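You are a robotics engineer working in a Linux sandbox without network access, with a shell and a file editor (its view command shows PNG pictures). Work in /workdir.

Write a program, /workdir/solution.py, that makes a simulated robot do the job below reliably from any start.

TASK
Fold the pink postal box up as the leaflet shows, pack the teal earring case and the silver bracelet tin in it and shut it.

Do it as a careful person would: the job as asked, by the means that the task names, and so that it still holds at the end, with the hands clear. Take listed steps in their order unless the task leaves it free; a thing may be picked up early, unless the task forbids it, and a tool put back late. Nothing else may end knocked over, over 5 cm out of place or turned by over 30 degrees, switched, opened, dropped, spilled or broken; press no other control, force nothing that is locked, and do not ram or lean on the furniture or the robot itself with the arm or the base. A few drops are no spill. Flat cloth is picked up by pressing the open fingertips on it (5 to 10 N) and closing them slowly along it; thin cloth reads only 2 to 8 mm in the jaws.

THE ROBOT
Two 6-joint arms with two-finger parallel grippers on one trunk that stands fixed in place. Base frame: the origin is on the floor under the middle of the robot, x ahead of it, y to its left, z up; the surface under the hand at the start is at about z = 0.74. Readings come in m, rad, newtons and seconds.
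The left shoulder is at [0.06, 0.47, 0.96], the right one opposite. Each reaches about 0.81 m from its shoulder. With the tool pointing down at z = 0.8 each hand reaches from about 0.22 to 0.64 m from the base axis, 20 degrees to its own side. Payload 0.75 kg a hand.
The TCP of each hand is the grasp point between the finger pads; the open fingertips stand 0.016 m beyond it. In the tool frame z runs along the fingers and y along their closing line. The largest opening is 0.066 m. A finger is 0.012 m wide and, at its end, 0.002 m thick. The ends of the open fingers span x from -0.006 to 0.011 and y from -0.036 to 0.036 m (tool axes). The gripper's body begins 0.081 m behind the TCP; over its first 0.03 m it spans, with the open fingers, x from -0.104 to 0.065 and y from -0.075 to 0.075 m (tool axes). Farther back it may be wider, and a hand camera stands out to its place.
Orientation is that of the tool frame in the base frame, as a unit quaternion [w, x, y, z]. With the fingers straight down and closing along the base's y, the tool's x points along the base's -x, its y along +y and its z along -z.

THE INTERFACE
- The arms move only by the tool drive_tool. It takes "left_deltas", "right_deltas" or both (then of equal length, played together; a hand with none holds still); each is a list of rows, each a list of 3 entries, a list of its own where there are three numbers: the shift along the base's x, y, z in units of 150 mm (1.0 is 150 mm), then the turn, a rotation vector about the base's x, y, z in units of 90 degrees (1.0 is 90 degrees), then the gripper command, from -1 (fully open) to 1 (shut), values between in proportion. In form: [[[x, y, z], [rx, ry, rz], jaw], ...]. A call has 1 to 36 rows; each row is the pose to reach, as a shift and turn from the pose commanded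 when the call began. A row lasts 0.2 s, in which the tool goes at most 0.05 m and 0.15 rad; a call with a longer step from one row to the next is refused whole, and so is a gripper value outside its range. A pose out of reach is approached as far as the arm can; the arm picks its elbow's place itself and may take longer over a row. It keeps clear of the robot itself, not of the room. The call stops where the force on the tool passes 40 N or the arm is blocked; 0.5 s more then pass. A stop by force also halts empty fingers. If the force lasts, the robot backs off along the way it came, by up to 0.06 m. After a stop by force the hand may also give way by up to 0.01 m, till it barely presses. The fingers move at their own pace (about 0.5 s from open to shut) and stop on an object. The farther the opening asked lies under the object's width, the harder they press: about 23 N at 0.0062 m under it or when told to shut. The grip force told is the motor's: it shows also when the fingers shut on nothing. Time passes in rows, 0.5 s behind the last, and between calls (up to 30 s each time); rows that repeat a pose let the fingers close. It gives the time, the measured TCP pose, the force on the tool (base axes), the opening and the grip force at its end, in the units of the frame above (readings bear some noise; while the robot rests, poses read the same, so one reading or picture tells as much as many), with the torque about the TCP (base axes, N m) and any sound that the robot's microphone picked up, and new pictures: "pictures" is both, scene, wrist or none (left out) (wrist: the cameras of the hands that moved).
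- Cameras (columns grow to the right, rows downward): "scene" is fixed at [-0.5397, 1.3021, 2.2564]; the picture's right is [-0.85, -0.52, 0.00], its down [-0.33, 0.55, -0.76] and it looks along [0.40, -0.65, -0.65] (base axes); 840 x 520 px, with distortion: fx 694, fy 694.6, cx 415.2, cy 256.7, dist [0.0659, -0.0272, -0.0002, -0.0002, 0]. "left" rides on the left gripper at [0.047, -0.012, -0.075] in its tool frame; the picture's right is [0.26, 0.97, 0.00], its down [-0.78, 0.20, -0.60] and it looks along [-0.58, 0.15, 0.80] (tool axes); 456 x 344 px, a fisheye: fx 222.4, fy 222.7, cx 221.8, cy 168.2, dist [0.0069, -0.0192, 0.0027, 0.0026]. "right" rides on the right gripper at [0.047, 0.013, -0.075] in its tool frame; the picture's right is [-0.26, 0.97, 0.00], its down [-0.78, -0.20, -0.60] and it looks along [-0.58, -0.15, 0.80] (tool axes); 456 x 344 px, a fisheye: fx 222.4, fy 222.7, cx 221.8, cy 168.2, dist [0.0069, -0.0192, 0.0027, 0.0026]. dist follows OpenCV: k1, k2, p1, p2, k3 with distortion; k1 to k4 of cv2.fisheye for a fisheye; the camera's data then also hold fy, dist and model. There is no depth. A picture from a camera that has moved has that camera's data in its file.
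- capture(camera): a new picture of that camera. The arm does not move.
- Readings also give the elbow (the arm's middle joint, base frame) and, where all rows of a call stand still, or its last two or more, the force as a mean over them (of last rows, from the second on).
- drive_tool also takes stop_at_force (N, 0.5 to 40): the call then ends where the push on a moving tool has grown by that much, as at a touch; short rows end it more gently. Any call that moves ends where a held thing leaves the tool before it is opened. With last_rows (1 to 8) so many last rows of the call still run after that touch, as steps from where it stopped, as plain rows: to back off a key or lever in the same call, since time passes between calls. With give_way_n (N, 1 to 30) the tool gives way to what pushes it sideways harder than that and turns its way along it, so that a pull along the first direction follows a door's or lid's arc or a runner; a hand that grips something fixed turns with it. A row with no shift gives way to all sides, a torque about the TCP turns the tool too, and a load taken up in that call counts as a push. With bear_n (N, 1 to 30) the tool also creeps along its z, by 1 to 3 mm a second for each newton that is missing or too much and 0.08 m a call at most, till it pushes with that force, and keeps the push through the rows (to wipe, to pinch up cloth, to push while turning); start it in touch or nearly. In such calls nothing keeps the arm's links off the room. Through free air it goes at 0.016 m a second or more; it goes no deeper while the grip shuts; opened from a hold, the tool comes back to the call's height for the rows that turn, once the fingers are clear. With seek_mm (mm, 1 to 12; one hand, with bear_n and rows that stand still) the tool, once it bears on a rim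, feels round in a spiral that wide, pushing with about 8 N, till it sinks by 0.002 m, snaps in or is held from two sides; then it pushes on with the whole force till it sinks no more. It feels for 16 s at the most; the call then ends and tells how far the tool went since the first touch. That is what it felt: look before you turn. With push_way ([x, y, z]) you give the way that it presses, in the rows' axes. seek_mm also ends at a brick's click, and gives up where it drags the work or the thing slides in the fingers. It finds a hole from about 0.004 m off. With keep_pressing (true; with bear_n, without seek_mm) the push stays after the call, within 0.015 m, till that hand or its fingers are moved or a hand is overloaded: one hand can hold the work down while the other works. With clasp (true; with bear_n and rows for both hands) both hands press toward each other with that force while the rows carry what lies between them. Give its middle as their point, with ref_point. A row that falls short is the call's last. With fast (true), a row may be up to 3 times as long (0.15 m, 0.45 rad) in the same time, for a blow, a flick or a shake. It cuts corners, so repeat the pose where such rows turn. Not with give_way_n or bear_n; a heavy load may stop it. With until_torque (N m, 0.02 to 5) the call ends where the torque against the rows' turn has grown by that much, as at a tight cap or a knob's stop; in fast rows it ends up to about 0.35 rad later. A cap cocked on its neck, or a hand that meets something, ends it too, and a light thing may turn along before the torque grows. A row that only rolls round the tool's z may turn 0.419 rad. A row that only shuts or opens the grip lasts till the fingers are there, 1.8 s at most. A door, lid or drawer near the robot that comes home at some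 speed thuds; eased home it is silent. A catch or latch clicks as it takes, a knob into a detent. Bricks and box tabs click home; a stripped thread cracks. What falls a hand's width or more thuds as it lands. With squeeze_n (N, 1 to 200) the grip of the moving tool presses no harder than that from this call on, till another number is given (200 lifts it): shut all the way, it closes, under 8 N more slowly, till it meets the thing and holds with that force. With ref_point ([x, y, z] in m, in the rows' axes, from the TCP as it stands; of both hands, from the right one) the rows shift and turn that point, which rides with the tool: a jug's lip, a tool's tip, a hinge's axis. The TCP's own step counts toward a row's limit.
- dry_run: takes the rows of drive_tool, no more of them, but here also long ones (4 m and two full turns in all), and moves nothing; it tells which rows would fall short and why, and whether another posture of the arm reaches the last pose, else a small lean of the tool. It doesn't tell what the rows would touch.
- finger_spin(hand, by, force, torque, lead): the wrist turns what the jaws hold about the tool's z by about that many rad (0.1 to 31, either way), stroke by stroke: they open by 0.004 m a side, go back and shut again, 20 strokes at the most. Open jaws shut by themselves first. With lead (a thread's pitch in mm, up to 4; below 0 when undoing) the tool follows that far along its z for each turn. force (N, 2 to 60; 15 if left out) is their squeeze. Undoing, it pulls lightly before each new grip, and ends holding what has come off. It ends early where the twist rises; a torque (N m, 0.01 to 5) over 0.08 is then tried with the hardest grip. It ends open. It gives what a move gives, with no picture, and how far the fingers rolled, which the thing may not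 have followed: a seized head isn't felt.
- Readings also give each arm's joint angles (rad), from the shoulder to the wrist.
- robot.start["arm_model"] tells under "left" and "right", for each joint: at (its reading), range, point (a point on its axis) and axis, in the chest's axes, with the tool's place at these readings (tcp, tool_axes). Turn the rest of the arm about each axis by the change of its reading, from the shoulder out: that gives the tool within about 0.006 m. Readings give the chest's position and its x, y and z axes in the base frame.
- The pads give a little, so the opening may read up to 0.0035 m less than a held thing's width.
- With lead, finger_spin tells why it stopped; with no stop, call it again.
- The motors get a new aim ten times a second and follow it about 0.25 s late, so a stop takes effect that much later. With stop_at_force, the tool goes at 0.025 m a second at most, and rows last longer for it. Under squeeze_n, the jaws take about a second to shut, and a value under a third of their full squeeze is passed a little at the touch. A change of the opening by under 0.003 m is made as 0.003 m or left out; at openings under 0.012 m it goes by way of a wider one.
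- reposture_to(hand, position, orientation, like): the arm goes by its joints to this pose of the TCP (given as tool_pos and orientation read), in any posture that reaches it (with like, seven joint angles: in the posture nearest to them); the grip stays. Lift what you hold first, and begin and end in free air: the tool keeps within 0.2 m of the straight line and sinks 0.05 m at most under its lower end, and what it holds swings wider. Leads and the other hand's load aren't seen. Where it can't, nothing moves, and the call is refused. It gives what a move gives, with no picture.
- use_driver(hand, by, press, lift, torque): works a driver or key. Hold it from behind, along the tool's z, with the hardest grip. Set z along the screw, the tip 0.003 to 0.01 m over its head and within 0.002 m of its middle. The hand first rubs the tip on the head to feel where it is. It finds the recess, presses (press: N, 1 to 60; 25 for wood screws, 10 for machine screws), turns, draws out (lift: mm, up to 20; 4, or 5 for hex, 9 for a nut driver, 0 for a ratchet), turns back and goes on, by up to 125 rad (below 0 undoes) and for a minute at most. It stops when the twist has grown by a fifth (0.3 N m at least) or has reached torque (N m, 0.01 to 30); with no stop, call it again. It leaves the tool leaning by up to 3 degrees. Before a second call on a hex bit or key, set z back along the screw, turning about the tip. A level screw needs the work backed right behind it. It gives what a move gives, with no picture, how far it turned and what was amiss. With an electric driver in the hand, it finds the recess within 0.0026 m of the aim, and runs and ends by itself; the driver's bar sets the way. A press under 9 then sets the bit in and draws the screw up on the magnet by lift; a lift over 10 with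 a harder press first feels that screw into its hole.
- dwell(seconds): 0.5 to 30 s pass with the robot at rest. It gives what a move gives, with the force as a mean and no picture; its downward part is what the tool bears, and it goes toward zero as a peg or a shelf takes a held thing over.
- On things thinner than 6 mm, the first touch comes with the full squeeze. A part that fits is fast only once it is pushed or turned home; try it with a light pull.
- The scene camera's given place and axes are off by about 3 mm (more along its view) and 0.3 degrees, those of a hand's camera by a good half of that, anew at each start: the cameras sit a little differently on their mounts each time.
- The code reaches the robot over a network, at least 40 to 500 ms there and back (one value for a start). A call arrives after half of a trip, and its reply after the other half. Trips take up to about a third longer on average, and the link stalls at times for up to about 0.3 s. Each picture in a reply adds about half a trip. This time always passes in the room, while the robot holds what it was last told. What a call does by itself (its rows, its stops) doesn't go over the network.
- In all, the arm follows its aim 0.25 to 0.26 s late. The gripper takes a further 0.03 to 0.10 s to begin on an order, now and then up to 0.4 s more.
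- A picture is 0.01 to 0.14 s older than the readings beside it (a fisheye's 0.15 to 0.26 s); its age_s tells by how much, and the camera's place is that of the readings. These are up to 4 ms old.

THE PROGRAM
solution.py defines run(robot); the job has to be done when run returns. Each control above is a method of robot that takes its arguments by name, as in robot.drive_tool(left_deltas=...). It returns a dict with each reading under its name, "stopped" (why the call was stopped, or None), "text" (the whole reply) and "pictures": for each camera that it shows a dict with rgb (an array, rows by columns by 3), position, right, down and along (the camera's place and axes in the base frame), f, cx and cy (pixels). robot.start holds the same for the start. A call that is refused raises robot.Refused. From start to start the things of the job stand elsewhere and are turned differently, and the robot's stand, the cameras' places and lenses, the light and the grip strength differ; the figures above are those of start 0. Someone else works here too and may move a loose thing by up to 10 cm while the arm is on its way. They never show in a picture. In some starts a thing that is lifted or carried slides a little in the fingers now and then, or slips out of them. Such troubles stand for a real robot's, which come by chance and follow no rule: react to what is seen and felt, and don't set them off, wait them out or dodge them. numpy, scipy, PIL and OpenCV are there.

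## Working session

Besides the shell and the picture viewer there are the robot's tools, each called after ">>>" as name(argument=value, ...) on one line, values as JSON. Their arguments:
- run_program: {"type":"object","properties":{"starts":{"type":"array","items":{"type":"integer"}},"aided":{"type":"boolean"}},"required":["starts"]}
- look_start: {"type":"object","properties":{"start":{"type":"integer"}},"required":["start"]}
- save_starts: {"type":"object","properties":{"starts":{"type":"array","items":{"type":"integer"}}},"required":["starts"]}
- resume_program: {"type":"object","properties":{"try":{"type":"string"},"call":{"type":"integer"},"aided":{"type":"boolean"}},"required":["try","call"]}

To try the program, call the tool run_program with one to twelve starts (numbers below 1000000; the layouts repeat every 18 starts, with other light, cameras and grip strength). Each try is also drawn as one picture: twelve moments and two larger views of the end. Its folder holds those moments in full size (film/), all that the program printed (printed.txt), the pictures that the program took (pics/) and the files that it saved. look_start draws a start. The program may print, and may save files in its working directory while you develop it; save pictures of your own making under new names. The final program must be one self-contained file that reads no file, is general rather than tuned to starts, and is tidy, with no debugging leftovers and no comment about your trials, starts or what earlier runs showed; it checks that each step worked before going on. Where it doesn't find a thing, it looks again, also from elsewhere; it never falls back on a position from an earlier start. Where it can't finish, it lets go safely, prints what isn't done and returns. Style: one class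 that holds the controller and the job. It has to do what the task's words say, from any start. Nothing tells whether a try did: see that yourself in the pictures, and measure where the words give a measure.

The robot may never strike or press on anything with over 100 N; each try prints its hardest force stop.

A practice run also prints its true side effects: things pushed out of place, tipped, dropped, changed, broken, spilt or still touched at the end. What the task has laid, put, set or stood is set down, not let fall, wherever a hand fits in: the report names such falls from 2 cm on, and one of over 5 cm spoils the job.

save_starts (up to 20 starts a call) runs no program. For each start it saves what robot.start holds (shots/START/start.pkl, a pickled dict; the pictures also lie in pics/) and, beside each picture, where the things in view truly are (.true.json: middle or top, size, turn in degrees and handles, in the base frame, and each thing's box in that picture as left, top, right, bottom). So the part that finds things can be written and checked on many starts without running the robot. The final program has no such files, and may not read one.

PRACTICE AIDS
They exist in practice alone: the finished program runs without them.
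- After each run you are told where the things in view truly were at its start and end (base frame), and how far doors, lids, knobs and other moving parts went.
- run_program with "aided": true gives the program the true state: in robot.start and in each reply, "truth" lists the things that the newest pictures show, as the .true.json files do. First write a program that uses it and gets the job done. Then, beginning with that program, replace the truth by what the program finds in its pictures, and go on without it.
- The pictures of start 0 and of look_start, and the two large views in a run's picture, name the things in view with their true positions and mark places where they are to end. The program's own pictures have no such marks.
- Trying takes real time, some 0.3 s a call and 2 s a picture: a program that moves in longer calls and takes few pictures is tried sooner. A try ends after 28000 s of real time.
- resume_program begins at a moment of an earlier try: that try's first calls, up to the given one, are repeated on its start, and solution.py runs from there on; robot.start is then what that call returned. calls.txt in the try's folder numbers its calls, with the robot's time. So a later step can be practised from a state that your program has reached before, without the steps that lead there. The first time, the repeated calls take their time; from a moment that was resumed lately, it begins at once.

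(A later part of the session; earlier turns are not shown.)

View /workdir/pics/a.png

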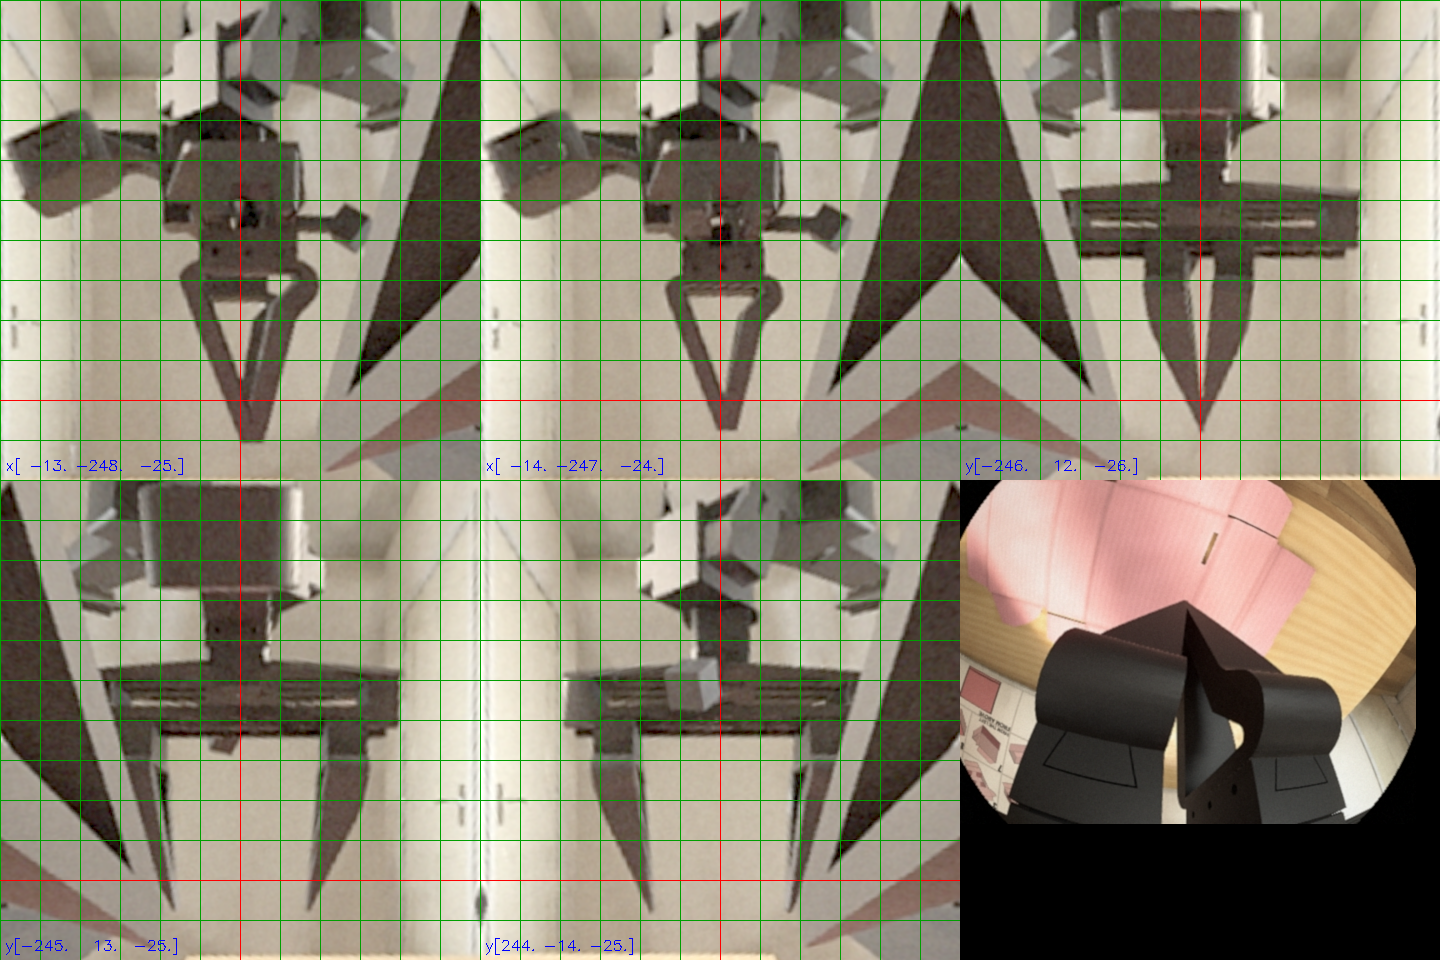

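```bash
cd /workdir; ls; ls dev runs; cat dev/core.py
```

```text
dev
pics
runs
shots
snaps
solution.py
start0
dev:
__pycache__
a1.py
a2.py
a3.py
a4.py
a5.py
a6.py
a7.py
base0.py
core.py
devbase.py
e1.py
e2.py
fit0.py
kin.py
util.py

runs:
002_start3
003_start3
004_start3
005_start3
005_start5
006_start3
007_start3
008_start3
009_start3
010_start5
011_start5
import numpy as np, cv2
from scipy.spatial.transform import Rotation
from scipy.optimize import least_squares
from scipy.ndimage import map_coordinates

HANDS = ('left', 'right')
SIDE = {'left': -1, 'right': 1}
JOINTS = [0, 1, 3, 4, 5, 6]
TABLE = 0.74
CARD = 0.003
TIP = 0.016
STIFF = np.array([100, 265, 227, 35, 45, 20.])
BAND = np.array([4.5, 13, 9.3, 3, 3, 4.5]) * 1e-3
EX, EY, EZ = np.eye(3)


def unit(v):
    return np.asarray(v, float) / np.linalg.norm(v)


def rot(v):
    return cv2.Rodrigues(np.asarray(v, float))[0]


def rotvec(R):
    return Rotation.from_matrix(R).as_rotvec()


def pose(p=(0, 0, 0), R=np.eye(3)):
    T = np.eye(4)
    T[:3, :3], T[:3, 3] = R, p
    return T


def inv(T):
    return pose(-T[:3, :3].T @ T[:3, 3], T[:3, :3].T)


def apply(T, P):
    return np.asarray(P) @ T[:3, :3].T + T[:3, 3]


def nudge(x):
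    return pose(x[:3], rot(x[3:]))


def gap(A, B):
    return np.r_[A[:3, 3] - B[:3, 3], rotvec(A[:3, :3] @ B[:3, :3].T)]


def shifted(T, d):
    return pose(T[:3, 3] + d[:3], rot(d[3:]) @ T[:3, :3])


def flat_pose(x, y, yaw):
    return pose((x, y, TABLE), rot(EZ * yaw))


def frame(z, y):
    z = unit(z)
    y = unit(y - z * np.dot(y, z))
    return np.column_stack([np.cross(y, z), y, z])


def project(pic, T, P):
    Q = (np.asarray(P) - T[:3, 3]) @ T[:3, :3]
    k = pic['dist']
    if pic['model'] == 'fisheye':
        r = np.hypot(Q[..., 0], Q[..., 1]) + 1e-12
        a = np.arctan2(r, Q[..., 2])
        b = np.minimum(a * a, 2.5)
        s = a * (1 + b * (k[0] + b * (k[1] + b * (k[2] + b * k[3])))) / r
    else:
        z = np.maximum(Q[..., 2], 1e-3)
        b = np.minimum((Q[..., 0] ** 2 + Q[..., 1] ** 2) / z ** 2, 1.5)
        s = (1 + b * (k[0] + b * (k[1] + b * k[4]))) / z
    return np.stack([pic['f'] * Q[..., 0] * s + pic['cx'], pic['fy'] * Q[..., 1] * s + pic['cy']], -1)


def camera_pose(pic):
    u, _, v = np.linalg.svd(np.column_stack([pic['right'], pic['down'], pic['along']]))
    return pose(pic['position'], u @ v)


class Stuck(Exception):
    pass


class Core:
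    def __init__(self, robot):
        self.robot, self.now = robot, robot.start
        chest = np.array(self.now['chest position'])
        model = robot.start['arm_model']
        self.shoulder = {h: chest + model[h]['point'][1] for h in HANDS}
        self.limits = np.array(model['right']['range'])[JOINTS]
        self.upper, self.bend, self.fore, self.hand = .3059, .1959, .3001, .1997
        self.cmd = {h: self.reading(h) for h in HANDS}
        self.jaw = {h: -1.0 for h in HANDS}
        self.bias = {h: np.zeros(6) for h in HANDS}
        self.lag = {h: np.zeros(6) for h in HANDS}
        self.aim = {h: self.joints(h) for h in HANDS}
        self.calib = {h: np.zeros(20) for h in HANDS}
        self.mount = {h: inv(self.reading(h)) @ camera_pose(self.now['pictures'][h]) for h in HANDS}
        self.views = []

    # ---- readings and kinematics
    def call(self, name, **args):
        reply = getattr(self.robot, name)(**args)
        if 'left_tool_pos' in reply:
            self.now = reply
        return reply

    def reading(self, h):
        q = self.now[h + '_orientation']
        return pose(self.now[h + '_tool_pos'], Rotation.from_quat([*q[1:], q[0]]).as_matrix())

    def joints(self, h):
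        return np.array(self.now[h + '_joint angles'])[JOINTS]

    def fk(self, h, q):
        s = SIDE[h]
        Rz = rot(EZ * s * q[0])
        a, b = q[1] + self.bend, q[1] + q[2]
        wrist = Rz @ [self.upper * np.sin(a) + self.fore * np.sin(b), 0, self.upper * np.cos(a) + self.fore * np.cos(b)]
        R = Rz @ rot(EY * b) @ rot(EZ * s * q[3]) @ rot(EY * q[4]) @ rot(EZ * s * q[5])
        return pose(self.shoulder[h] + wrist + self.hand * R[:, 2], R)

    def jacobian(self, h, q):
        """Motion of the fingertips per joint, a row each."""
        tip = apply(self.fk(h, q), EZ * TIP)
        return np.array([apply(self.fk(h, q + 1e-4 * e), EZ * TIP) - tip for e in np.eye(6)]) / 1e-4

    def ik(self, h, T, near):
        s = SIDE[h]
        w = T[:3, 3] - self.hand * T[:3, 2] - self.shoulder[h]
        r, d = np.hypot(w[0], w[1]), np.linalg.norm(w)
        c = (d * d - self.upper ** 2 - self.fore ** 2) / (2 * self.upper * self.fore)
        if abs(c) > .995:
            return None
        elbow = np.arccos(c)
        a = np.arctan2(r, w[2]) - np.arctan2(self.fore * np.sin(elbow), self.upper + self.fore * c)
        yaw = np.arctan2(w[1], w[0])
        W = (rot(EZ * yaw) @ rot(EY * (a + elbow))).T @ T[:3, :3]
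        best = None
        for k in (1, -1):
            q = np.array([s * yaw, a - self.bend, elbow + self.bend, s * np.arctan2(k * W[1, 2], k * W[0, 2]),
                          k * np.arccos(np.clip(W[2, 2], -1, 1)), s * np.arctan2(k * W[2, 1], -k * W[2, 0])])
            if best is None or np.abs(q - near).sum() < np.abs(best - near).sum():
                best = q
        return best

    def true_pose(self, h, q, c=None):
        c = self.calib[h] if c is None else c
        reach = self.upper * np.sin(q[1] + self.bend) + self.fore * np.sin(q[1] + q[2])
        sag = np.array([0, c[6] * (reach - .5), c[7] * (np.sin(q[1] + q[2]) - .8), 0, 0, 0])
        S = pose(self.shoulder[h])
        return S @ nudge(c[8:14]) @ inv(S) @ self.fk(h, q + c[:6] + sag)

    def tool(self, h):
        q = self.joints(h)
        return shifted(self.true_pose(h, q), gap(self.reading(h), self.fk(h, q)))

    def solve(self, h, T, near):
        """Joint readings at which the tool truly is at T."""
        q, goal = near, T
        for _ in range(3):
            goal = shifted(T, gap(self.fk(h, q), self.true_pose(h, q)))
            q = self.ik(h, goal, near)
            if q is None:
                return None
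        return q

    # ---- motion
    def send(self, tracks, **options):
        """Drive through rows of (commanded pose, jaw), per hand."""
        args = {}
        for h, rows in tracks.items():
            steps = [(gap(T, self.cmd[h]), jaw) for T, jaw in rows]
            args[h + '_deltas'] = [[(d[:3] / .15).tolist(), (d[3:] / (np.pi / 2)).tolist(), float(jaw)] for d, jaw in steps]
        reply = self.call('drive_tool', **args, **options)
        for h, rows in tracks.items():
            self.cmd[h], self.jaw[h] = rows[-1]
        if reply['stopped'] or 'short' in reply['text']:
            print('STOP', reply['stopped'], [l for l in reply['text'].split('\n') if 'short' in l])
            for h in tracks:
                self.cmd[h], self.aim[h], self.lag[h] = self.reading(h), self.joints(h), np.zeros(6)
        return reply

    def rows_for(self, h, qs, jaws, force=None):
        """Commands that lead the joints through qs in spite of their friction."""
        rows, last = [], self.cmd[h]
        for q, jaw in zip(qs, jaws):
            step = q - self.aim[h]
            share = np.clip(np.abs(step) / .002, 0, 1)
            self.lag[h] = self.lag[h] * (1 - share) + share * np.sign(step) * BAND
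            self.aim[h] = q
            load = 0 if force is None else self.jacobian(h, q) @ force / STIFF
            T = self.fk(h, q + self.lag[h] + self.sag(q) + self.bias[h] + load)
            d = gap(T, last)
            n = int(max(np.linalg.norm(d[:3]) / .049, np.linalg.norm(d[3:]) / .147)) + 1
            rows += [(shifted(last, d * i / n), jaw) for i in range(1, n + 1)]
            last = T
        return rows

    def play(self, tracks, **options):
        n = max(map(len, tracks.values()))
        tracks = {h: rows + rows[-1:] * (n - len(rows)) for h, rows in tracks.items()}
        for i in range(0, n, 36):
            extra = options if i + 36 >= n else {}
            reply = self.send({h: rows[i:i + 36] for h, rows in tracks.items()}, **extra)
            if reply['stopped']:
                break
        return reply

    def line(self, h, poses, speed):
        """Joint path along straight lines through true poses."""
        qs, q = [], self.aim[h]
        last = self.true_pose(h, q)
        for T in poses:
            d = gap(T, last)
            n = int(max(np.linalg.norm(d[:3]) / (speed * .2), np.linalg.norm(d[3:]) / min(.12, speed * 1.6))) + 1
            for i in range(1, n + 1):
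                q = self.solve(h, shifted(last, d * i / n), q)
                if q is None:
                    raise Stuck(f'the {h} hand cannot reach')
                qs.append(q)
            last = T
        return qs

    def move(self, h, poses, speed=.08, jaw=None, rest=0, force=None, **options):
        poses = [poses] if np.ndim(poses) == 2 else poses
        qs = self.line(h, poses, speed)
        qs += qs[-1:] * rest
        jaw = self.jaw[h] if jaw is None else jaw
        return self.play({h: self.rows_for(h, qs, [jaw] * len(qs), force)}, **options)

    def swing(self, goals, jaw=None, rest=0, **options):
        """Joint-space move of one or both arms."""
        tracks = {}
        for h, q in goals.items():
            q0 = self.aim[h]
            n = int(np.abs(q - q0).max() / .1) + 2
            qs = [q0 + (q - q0) * (1 - np.cos(np.pi * i / n)) / 2 for i in range(1, n + 1)] + [q] * rest
            tracks[h] = self.rows_for(h, qs, [self.jaw[h] if jaw is None else jaw] * len(qs))
        return self.play(tracks, **options)

    def sag(self, q):
        """How far gravity pulls each joint below its command."""
        b = q[1] + q[2]
        hand = np.sin(b) * np.cos(q[4]) + np.cos(b) * np.sin(q[4]) * np.cos(q[3])
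        shoulder = .042 * self.upper * np.sin(q[1] + self.bend) + .0135 * np.sin(b) + .004 * hand
        return -np.array([0, shoulder, .0095 * np.sin(b) + .002 * hand, 0, .004 * hand, 0])

    def sync(self, h, q):
        """Go to a posture by the joints, which also makes the commanded pose known."""
        T = self.fk(h, q + self.sag(q))
        x = Rotation.from_matrix(T[:3, :3]).as_quat()
        self.call('reposture_to', hand=h, position=T[:3, 3].tolist(), orientation=[x[3], *x[:3]], like=np.insert(q, 2, 0).tolist())
        self.cmd[h], self.aim[h], self.lag[h], self.bias[h] = T, q, np.zeros(6), np.zeros(6)

    def settle(self, h, tol=.001, tries=3):
        """In free air: correct what the arm is still off its aim."""
        q = self.aim[h]
        for _ in range(tries):
            off = gap(self.fk(h, q), self.reading(h))
            if np.linalg.norm(off[:3]) < tol:
                break
            at = self.ik(h, self.reading(h), self.joints(h))
            self.bias[h] = np.clip(self.bias[h] + (q - at) * np.abs(self.lag[h] / BAND), -.02, .02)
            self.aim[h] = at
            self.play({h: self.rows_for(h, [q, q], [self.jaw[h]] * 2)})
        return gap(self.reading(h), self.fk(h, q))
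```

```bash
cd /workdir; cat dev/devbase.py; cat dev/fit0.py; cat dev/util.py; cat solution.py
```

```text
import sys, pickle, os
sys.path.insert(0,'/workdir/dev')
from core import *
import fit0
np.set_printoptions(suppress=True,precision=4,linewidth=200)
DOWN=np.diag([-1.,1,-1])
SHORT={'back wall':'back','front wall':'front','left side':'sL','right side':'sR','wall top':'top','inner wall':'inner','left back ear':'eLB','right back ear':'eRB','left front ear':'eLF','right front ear':'eRF','lid':'lid','lid flap':'flap','left lid wing':'wL','right lid wing':'wR'}
class Dev(Core):
    def __init__(s,robot):
        s.log=[('start',{},robot.start,None)]; s.ncall=0
        if robot.start.get('t',1)==0: super().__init__(robot)
        else: s.robot=robot; s.now=robot.start
        s.T={}; s.upd(robot.start)
    def upd(s,r):
        for t in r.get('truth',[]): s.T[t['name'].replace('pink postal box','').strip()]=t
    def call(s,name,**k):
        r=super().call(name,**k); s.ncall+=1; s.upd(r)
        s.log.append((name,k,r,{h:(s.tool(h),s.aim[h].copy(),s.lag[h].copy()) for h in HANDS}))
        return r
    def tbox(s):
        b=s.T['']; return flat_pose(b['centre'][0],b['centre'][1],np.radians(b['yaw']))
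    def snap(s,name):
        st={k:v for k,v in s.__dict__.items() if k not in('robot','log')}
        os.makedirs('/workdir/snaps',exist_ok=True)
        pickle.dump(st,open(f'snap_{name}.pkl','wb')); print('SNAP',name,'call',s.ncall,os.getcwd())
    def restore(s,run,name):
        s.__dict__.update(pickle.load(open(f'/workdir/runs/{run}/snap_{name}.pkl','rb')))
    def dump(s): pickle.dump(s.log,open('log.pkl','wb'))
    def angles(s,r=None):
        r=r or s.log[-1][2]
        return {SHORT[n]:t['now'] for t in r.get('truth',[]) for n in [t['name'][16:]] if n in SHORT}
    def tip(s,h,y=0): return apply(inv(s.box)@s.tool(h),[0,y,TIP])
    def show(s,label,h=None,cam=None,y=0):
        if cam:
            for c in cam.split(): s.call('capture',camera=c)
        b=s.T['']; d=apply(inv(s.box),b['centre'])*1000
        yaw=(b['yaw']-np.degrees(np.arctan2(s.box[1,0],s.box[0,0]))+180)%360-180
        txt=f"{label:10s} #{s.ncall} box {d[0]:.0f},{d[1]:.0f},{d[2]:.0f} y{yaw:.0f} t{b['tilt']} "+' '.join(f'{k}={v:.0f}' for k,v in s.angles().items() if abs(v)>.8)
        if h: txt+=f" | {h[0]} tip {(s.tip(h,y)*1000).round(1)} F {(s.box[:3,:3].T@s.now[h+'_contact_force']).round(0)} w {s.now[h+'_grip_width']*1000:.1f}"
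        snd=[l for l in s.now['text'].split('\n') if 'sound' in l or 'heard' in l]
        print(txt,*snd)
    def at(s,p,R,y=0):
        """tool pose with fingertip at p (box frame, mm)"""
        return s.box@pose(np.array(p)/1000,R)@pose((0,-y,-TIP))
    def look_poses(s,h):
        c=s.box[:3,3]; d=c-s.shoulder[h]; az=np.arctan2(d[1],d[0]); out=[]
        for yaw,tilt,roll,dist in ((-.9,.3,.35,.15),(0,.1,0,.14),(.9,.3,-.35,.15),(.3,.7,-.3,.13),(0,.4,0,.2),(-.3,.7,.3,.13)):
            for back in np.arange(0,.3,.02):
                R=rot(EZ*az)@rot(-EY*tilt)@rot(EX*roll)@DOWN@rot(EZ*yaw)
                T=pose(c-unit(R@[-.35,0,1])*dist-rot(EZ*az)@EX*back,R)
                T[2,3]=max(T[2,3],.85)
                q=s.ik(h,T,np.array([1,.5,1,0,1,0]))
                if q is not None and q[2]>.7: out.append(q); break
        return out
    def park(s,h): return np.array([.25,-.2,1.9,0,1.4,.25])
    def add_view(s,h,pic):
        q=s.joints(h); T0=s.tool(h)@s.mount[h]@nudge(s.calib[h][14:])
        T,n,e,(m,nn,ok,_,rr,seg)=fit0.fit(pic,s.box,T0)
        S,N,_=fit0.samples(); P=apply(s.box,np.c_[S,np.full(len(S),.003)])[ok]
        J=np.column_stack([((project(pic,T@nudge(x*1e-5),P)-project(pic,T,P))*nn[ok]).sum(1)/1e-5 for x in np.eye(6)])
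        cov=np.linalg.inv(J.T@J/1.5**2+np.eye(6))+np.diag([.0007]*3+[.002]*3)**2
        s.views.append((h,q,inv(s.box)@T,np.linalg.inv(np.linalg.cholesky(cov)),s.lag[h]/BAND))
    def calibrate(s):
        pri=np.r_[.02,.02,.02,.04,.04,.04,.02,.02,[.002]*3,[.005]*3,[.0012]*3,[.003]*3]
        for h in HANDS:
            V=[v for v in s.views if v[0]==h]
            if not V: continue
            def errs(c):
                out=[]
                for _,q,C,W,_ in V:
                    D=inv(s.box@C)@s.true_pose(h,q,c)@s.mount[h]@nudge(c[14:]); out.append(W@np.r_[D[:3,3],rotvec(D[:3,:3])])
                return np.concatenate(out)
            r=least_squares(lambda c:np.r_[errs(c),c/pri],s.calib[h],x_scale=pri,loss='soft_l1',f_scale=2); s.calib[h]=r.x
            print(h,'offs',np.degrees(r.x[:6]).round(2),'rms',np.sqrt(np.mean(errs(r.x)**2)).round(2))
    def setup(s):
        s.box=s.tbox()
        for h in HANDS: s.sync(h,s.park(h))
        for h in HANDS:
            for q in s.look_poses(h):
                r=s.swing({h:q},rest=2,pictures='wrist'); s.add_view(h,r['pictures'][h])
                pass
            s.swing({h:s.park(h)})
        s.calibrate()
    def goto(s,h,T,jaw=None,up=.07,near=None):
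        """via above"""
        cur=s.true_pose(h,s.aim[h])
        if cur[2,3]<.83: s.move(h,shifted(cur,np.r_[0,0,.85-cur[2,3],0,0,0]))
        A=shifted(T,np.r_[0,0,up,0,0,0]); q=s.solve(h,A,np.array([1,.5,1,0,1,0]) if near is None else near)
        if q is None: raise Stuck('goto unreachable')
        print('  goto',h,q.round(2))
        s.swing({h:q},jaw=jaw); s.move(h,T); return s.settle(h)
def tilted(az,tilt,y):
    """tool frame in box axes: leans so that the fingers point to azimuth az (deg)"""
    az,tilt=np.radians([az,tilt]); z=np.array([np.cos(az)*np.sin(tilt),np.sin(az)*np.sin(tilt),-np.cos(tilt)])
    return frame(z,np.array(y,float))
def main(robot,f):
    s=Dev(robot)
    try: f(s)
    finally: s.dump()
from util import *
from scipy.optimize import least_squares
from scipy.ndimage import map_coordinates
HALF=np.array([(0,-182.5),(30,-182.5),(32,-186),(64,-186),(66,-182.5),(82,-182.5),(83.5,-126),(83.5,-120),(88,-117),(134,-117),(143,-103),(143,-58),(144.5,-58),(144.5,58),(143,58),(143,103),(134,117),(88,117),(83,121),(83,125),(86,126),(100,134),(115,151),(126,174),(131,195),(131,210),(82.3,229),(82.3,233),(78,233),(66,283),(0,283)])/1000
def samples(half=HALF,step=.005):
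    P=np.vstack([half,half[::-1][1:-1]*[-1,1]]); out=[];nn=[];seg=[]
    for k,(a,b) in enumerate(zip(P,np.roll(P,-1,0))):
        L=np.linalg.norm(b-a)
        if L<.012: continue
        n=int(L/step); t=(b-a)/L
        for s in (np.arange(n)+.5)/n:
            if min(s,1-s)*L<.002: continue
            out.append(a+(b-a)*s); nn.append([t[1],-t[0]]); seg.append(k)
    return np.array(out),np.array(nn),np.array(seg)
def pinkness(rgb):
    f=cv2.GaussianBlur(rgb.astype(np.float32),(0,0),.7)
    return (f[...,2]-f[...,1]+.35*(f[...,0]-f[...,1]))/(f.sum(-1)/3+20), f.max(-1)
def delta(x):
    D=np.eye(4); D[:3,:3]=Rot.from_rotvec(x[3:]).as_matrix(); D[:3,3]=x[:3]; return D
def fit(p,M,T0,half=HALF,sched=(30,20,12,8,5,3,3)):
    S,N,seg=samples(half); pk,val=pinkness(p['rgb'])
    dark=cv2.dilate((val<95).astype(np.uint8),np.ones((1,1)))
    big=cv2.dilate(cv2.morphologyEx(dark,cv2.MORPH_OPEN,np.ones((5,5))),np.ones((7,7)))
    P=np.c_[S,np.full(len(S),.003)]@M[:3,:3].T+M[:3,3]; Nn=np.c_[N,np.zeros(len(N))]@M[:3,:3].T
    T=T0.copy()
    for w in sched:
        # edges that face the camera end at the table
        facing=((T[:3,3]-P)*Nn).sum(1)>0
        u=proj(p,P,T); t3=np.cross([0,0,1],Nn); tg=proj(p,P+t3*.001,T)-u; tg/=np.linalg.norm(tg,axis=1)[:,None]
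        n=np.c_[tg[:,1],-tg[:,0]]; n*=np.sign(((proj(p,P+Nn*.001,T)-u)*n).sum(1))[:,None]
        d=np.arange(-w-2,w+2.1,.5); q=u[:,None]+n[:,None]*d[None,:,None]
        g=map_coordinates(pk,[q[...,1],q[...,0]],order=1); bad=map_coordinates(big,[q[...,1],q[...,0]],order=0,cval=1)
        e=(g[:,:-6]+g[:,1:-5]-g[:,5:-1]-g[:,6:])/2; e[(bad[:,:-6]+bad[:,6:])>0]=0
        k=np.argmax(e,1); i=np.arange(len(k)); ok=(e[i,k]>.1)&(k>0)&(k<e.shape[1]-1)&(bad[:,len(d)//2]==0)
        k=np.clip(k,1,e.shape[1]-2); a,b,c=e[i,k-1],e[i,k],e[i,k+1]
        off=d[3:-3][k]+.5*np.clip(.5*(a-c)/(a-2*b+c-1e-9),-1,1)
        m=u+n*off[:,None]
        def res(x): return np.r_[((proj(p,P[ok],T@delta(x))-m[ok])*n[ok]).sum(1),x[:3]*30,x[3:]*3]
        r=least_squares(res,np.zeros(6),loss='soft_l1' if w>8 else 'cauchy',f_scale=max(.5,w/8)); T=T@delta(r.x)
    rr=r.fun[:-6]
    return T,ok.sum(),np.median(abs(rr)),(m,n,ok,facing,rr,seg)
import cv2, numpy as np, json, pickle
from scipy.spatial.transform import Rotation as Rot
np.set_printoptions(suppress=True,precision=4,linewidth=200)
def start(i): return pickle.load(open(f'/workdir/shots/{i}/start.pkl','rb'))
def truth(i):
    T={}
    for c in ['scene','left','right']:
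        for t in json.load(open(f'/workdir/shots/{i}/pics/000_{c}.true.json'))['things']: T[t['name']]=t
    return T
def camT(p):
    T=np.eye(4); R=np.column_stack([p['right'],p['down'],p['along']]); u,_,v=np.linalg.svd(R); T[:3,:3]=u@v; T[:3,3]=p['position']; return T
def proj(p,P,T=None):
    T=camT(p) if T is None else T
    Q=(np.asarray(P)-T[:3,3])@T[:3,:3]
    k=np.asarray(p['dist'])
    if p['model']=='fisheye':
        r=np.hypot(Q[...,0],Q[...,1])+1e-12; th=np.arctan2(r,Q[...,2]); t2=th*th
        s=th*(1+t2*(k[0]+t2*(k[1]+t2*(k[2]+t2*k[3]))))/r
        x,y=Q[...,0]*s,Q[...,1]*s
    else:
        a,b=Q[...,0]/Q[...,2],Q[...,1]/Q[...,2]; r2=a*a+b*b
        s=1+r2*(k[0]+r2*(k[1]+r2*k[4]))
        x=a*s+2*k[2]*a*b+k[3]*(r2+2*a*a); y=b*s+k[2]*(r2+2*b*b)+2*k[3]*a*b
    return np.stack([p['f']*x+p['cx'],p['fy']*y+p['cy']],-1)
def boxT(T):
    b=T['pink postal box']
    # yaw from far pivots
    a=np.radians(b['yaw']); M=np.eye(4); M[:3,:3]=Rot.from_rotvec([0,0,a]).as_matrix(); M[:3,3]=[b['centre'][0],b['centre'][1],0.74]
    return M
def rectify(p,M,x0=-.17,x1=.17,y0=-.21,y1=.31,res=.0005,z=.003,T=None):
    X,Y=np.meshgrid(np.arange(x0,x1,res),np.arange(y1,y0,-res))
    P=np.stack([X,Y,np.full_like(X,z)],-1)@M[:3,:3].T+M[:3,3]
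    uv=proj(p,P,T).astype(np.float32)
    return cv2.remap(p['rgb'],uv[...,0],uv[...,1],cv2.INTER_CUBIC)
def save(n,rgb): cv2.imwrite(f'/workdir/pics/{n}.png',rgb[...,::-1])
import glob
def lastrun(): return sorted(glob.glob('/workdir/runs/*'))[-1]
def load(run=None): return pickle.load(open((run or lastrun())+'/log.pkl','rb'))
def sheet(name,ims,cols=4,scale=1):
    ims=[cv2.resize(i,None,fx=scale,fy=scale,interpolation=cv2.INTER_CUBIC if scale>1 else cv2.INTER_AREA) if scale!=1 else i for i in ims]
    h=max(i.shape[0] for i in ims); w=max(i.shape[1] for i in ims)
    rows=(len(ims)+cols-1)//cols; S=np.zeros((rows*h,cols*w,3),np.uint8)
    for k,i in enumerate(ims): S[k//cols*h:k//cols*h+i.shape[0],k%cols*w:k%cols*w+i.shape[1]]=i
    save(name,S)
import sys; sys.path.insert(0,'/workdir/dev')
from devbase import *
def job(s):
    s.restore('010_start5','cal'); D=[]
    # right hand looks along +y
    Rr=frame([0,.8,-.6],[-1,0,0])
    T=pose((.40,-.10,.92),Rr); q=s.solve('right',T,np.array([1,.5,1,0,1,0])); print(q)
    s.swing({'right':q})
    for yaw,jaw in ((0,-1),(0,1),(-1.57,1),(-1.57,-1),(1.57,-1),(.8,0)):
        T=pose((.38,.06,.90),rot(EZ*yaw)@DOWN); q=s.solve('left',T,np.array([1,.5,1,0,1,yaw+1])); print(q)
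        s.swing({'left':q},jaw=jaw,rest=4)
        D.append((s.call('capture',camera='right')['pictures']['right'],s.call('capture',camera='left')['pictures']['left'],s.tool('left'),s.tool('right')@s.mount['right']@nudge(s.calib['right'][14:]),s.mount['left']@nudge(s.calib['left'][14:]),s.now['left_grip_width']))
    pickle.dump(D,open('D.pkl','wb'))
def run(robot): main(robot,job)
```

View /workdir/start0/pics/000_scene.png

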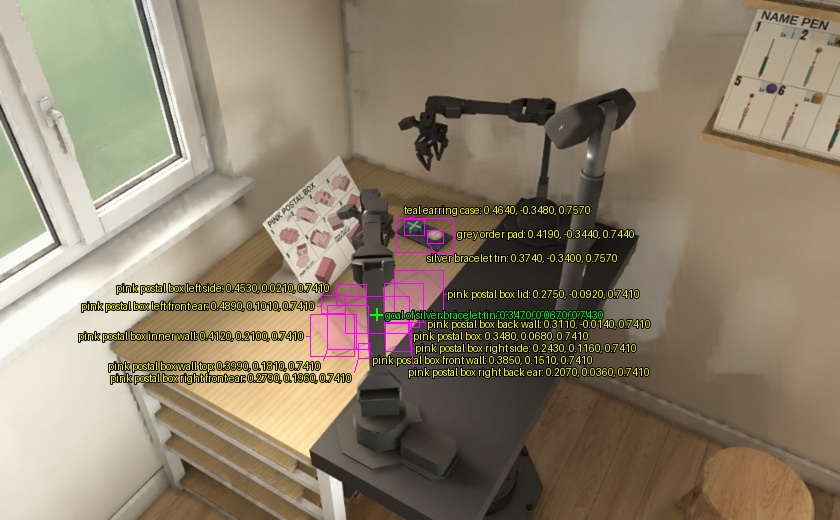

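```bash
cd /workdir; ls pics; ls runs/009_start3 runs/009_start3/film; cat shots/3/pics/000_scene.true.json | head -c 6000
```

```text
a.png
avg.png
l0.png
leaf2.png
leaf5.png
rect.png
rectl.png
s0.png
scenes0.png
scenes1.png
runs/009_start3:
D.pkl
calls.txt
film
film.png
log.pkl
printed.txt
solution.py

runs/009_start3/film:
00_92s.png
01_99s.png
02_105s.png
03_111s.png
04_118s.png
05_126s.png
06_133s.png
07_141s.png
08_149s.png
09_158s.png
10_167s.png
11_171s.png
{"time_s": 0.0, "things": [{"name": "pink postal box", "centre": [0.387, 0.05, 0.741], "size": [0.173, 0.123, 0.003], "yaw": 160.0, "tilt": 0, "foot_top_z": [0.74, 0.743], "box": [304, 304, 439, 398]}, {"name": "teal earring case", "centre": [0.391, -0.354, 0.757], "size": [0.054, 0.054, 0.018], "yaw": 170.0, "tilt": 0, "foot_top_z": [0.748, 0.766]}, {"name": "pink postal box inside", "top": [0.387, 0.048, 0.743], "size": [0.146, 0.086], "yaw": 160.0}, {"name": "silver bracelet tin", "centre": [0.366, -0.441, 0.757], "size": [0.056, 0.056, 0.018], "yaw": 164.0, "tilt": 0, "foot_top_z": [0.748, 0.766]}, {"name": "pink postal box back wall", "centre": [0.356, -0.035, 0.741], "moves": "turns", "axis": [-0.94, 0.35, 0.0], "pivot": [0.366, -0.008, 0.741], "now": -0.0, "shut_open": [90.0, 0.0], "box": [356, 287, 458, 347]}, {"name": "grey order pad", "centre": [0.378, -0.398, 0.744], "size": [0.1, 0.18, 0.008], "yaw": 164.0, "tilt": 0, "foot_top_z": [0.74, 0.748], "box": [402, 210, 419, 228]}, {"name": "pink postal box right side", "centre": [0.279, 0.09, 0.741], "moves": "turns", "axis": [0.35, 0.94, 0.0], "pivot": [0.306, 0.08, 0.741], "now": -0.0, "shut_open": [90.0, 0.0], "box": [393, 348, 469, 416]}, {"name": "pink postal box right back ear", "centre": [0.248, 0.008, 0.741], "handles": [[0.245, -0.015, 0.741]],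 "moves": "turns", "axis": [-0.94, 0.35, 0.0], "pivot": [0.258, 0.036, 0.741], "now": 0.0, "shut_open": [90.0, 0.0], "box": [439, 327, 481, 363]}, {"name": "pink postal box front wall", "centre": [0.419, 0.135, 0.741], "moves": "turns", "axis": [0.94, -0.35, 0.0], "pivot": [0.409, 0.108, 0.741], "now": -0.0, "shut_open": [90.0, 0.0], "box": [276, 346, 391, 427]}, {"name": "pink postal box left side", "centre": [0.496, 0.01, 0.741], "moves": "turns", "axis": [-0.35, -0.94, 0.0], "pivot": [0.468, 0.02, 0.741], "now": -0.0, "shut_open": [90.0, 0.0], "box": [281, 293, 355, 345]}, {"name": "pink postal box lid flap", "centre": [0.298, -0.191, 0.741], "handles": [[0.292, -0.208, 0.741]], "moves": "turns", "axis": [-0.94, 0.35, 0.0], "pivot": [0.306, -0.168, 0.741], "now": -0.0, "shut_open": [90.0, 0.0], "box": [418, 250, 494, 289]}, {"name": "pink postal box lid", "centre": [0.326, -0.115, 0.741], "moves": "turns", "axis": [-0.94, 0.35, 0.0], "pivot": [0.346, -0.062, 0.741], "now": -0.0, "shut_open": [90.0, 0.0], "box": [380, 259, 489, 325]}, {"name": "pink postal box right front ear", "centre": [0.309, 0.172, 0.741], "handles": [[0.321, 0.192, 0.741]], "moves": "turns", "axis": [0.94, -0.35, 0.0], "pivot": [0.298, 0.145, 0.741], "now": -0.0, "shut_open": [90.0, 0.0], "box": [367, 396, 424, 442]}, {"name": "pink postal box left back ear", "centre": [0.465, -0.072, 0.741], "handles": [[0.447, -0.09, 0.741]], "moves": "turns", "axis": [-0.94, 0.35, 0.0], "pivot": [0.476, -0.045, 0.741], "now": 0.0, "shut_open": [90.0, 0.0], "box": [332, 278, 376, 305]}, {"name": "pink postal box wall top", "centre": [0.43, 0.165, 0.741], "moves": "turns", "axis": [0.94, -0.35, 0.0], "pivot": [0.429, 0.162, 0.741], "now": -0.0, "shut_open": [90.0, 0.0], "box": [275, 369, 363, 428]}, {"name": "pink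 postal box left lid wing", "centre": [0.421, -0.154, 0.741], "handles": [[0.436, -0.175, 0.741]], "moves": "turns", "axis": [-0.35, -0.94, 0.0], "pivot": [0.403, -0.144, 0.741], "now": 0.0, "shut_open": [90.0, 0.0], "box": [376, 257, 413, 286]}]}
```

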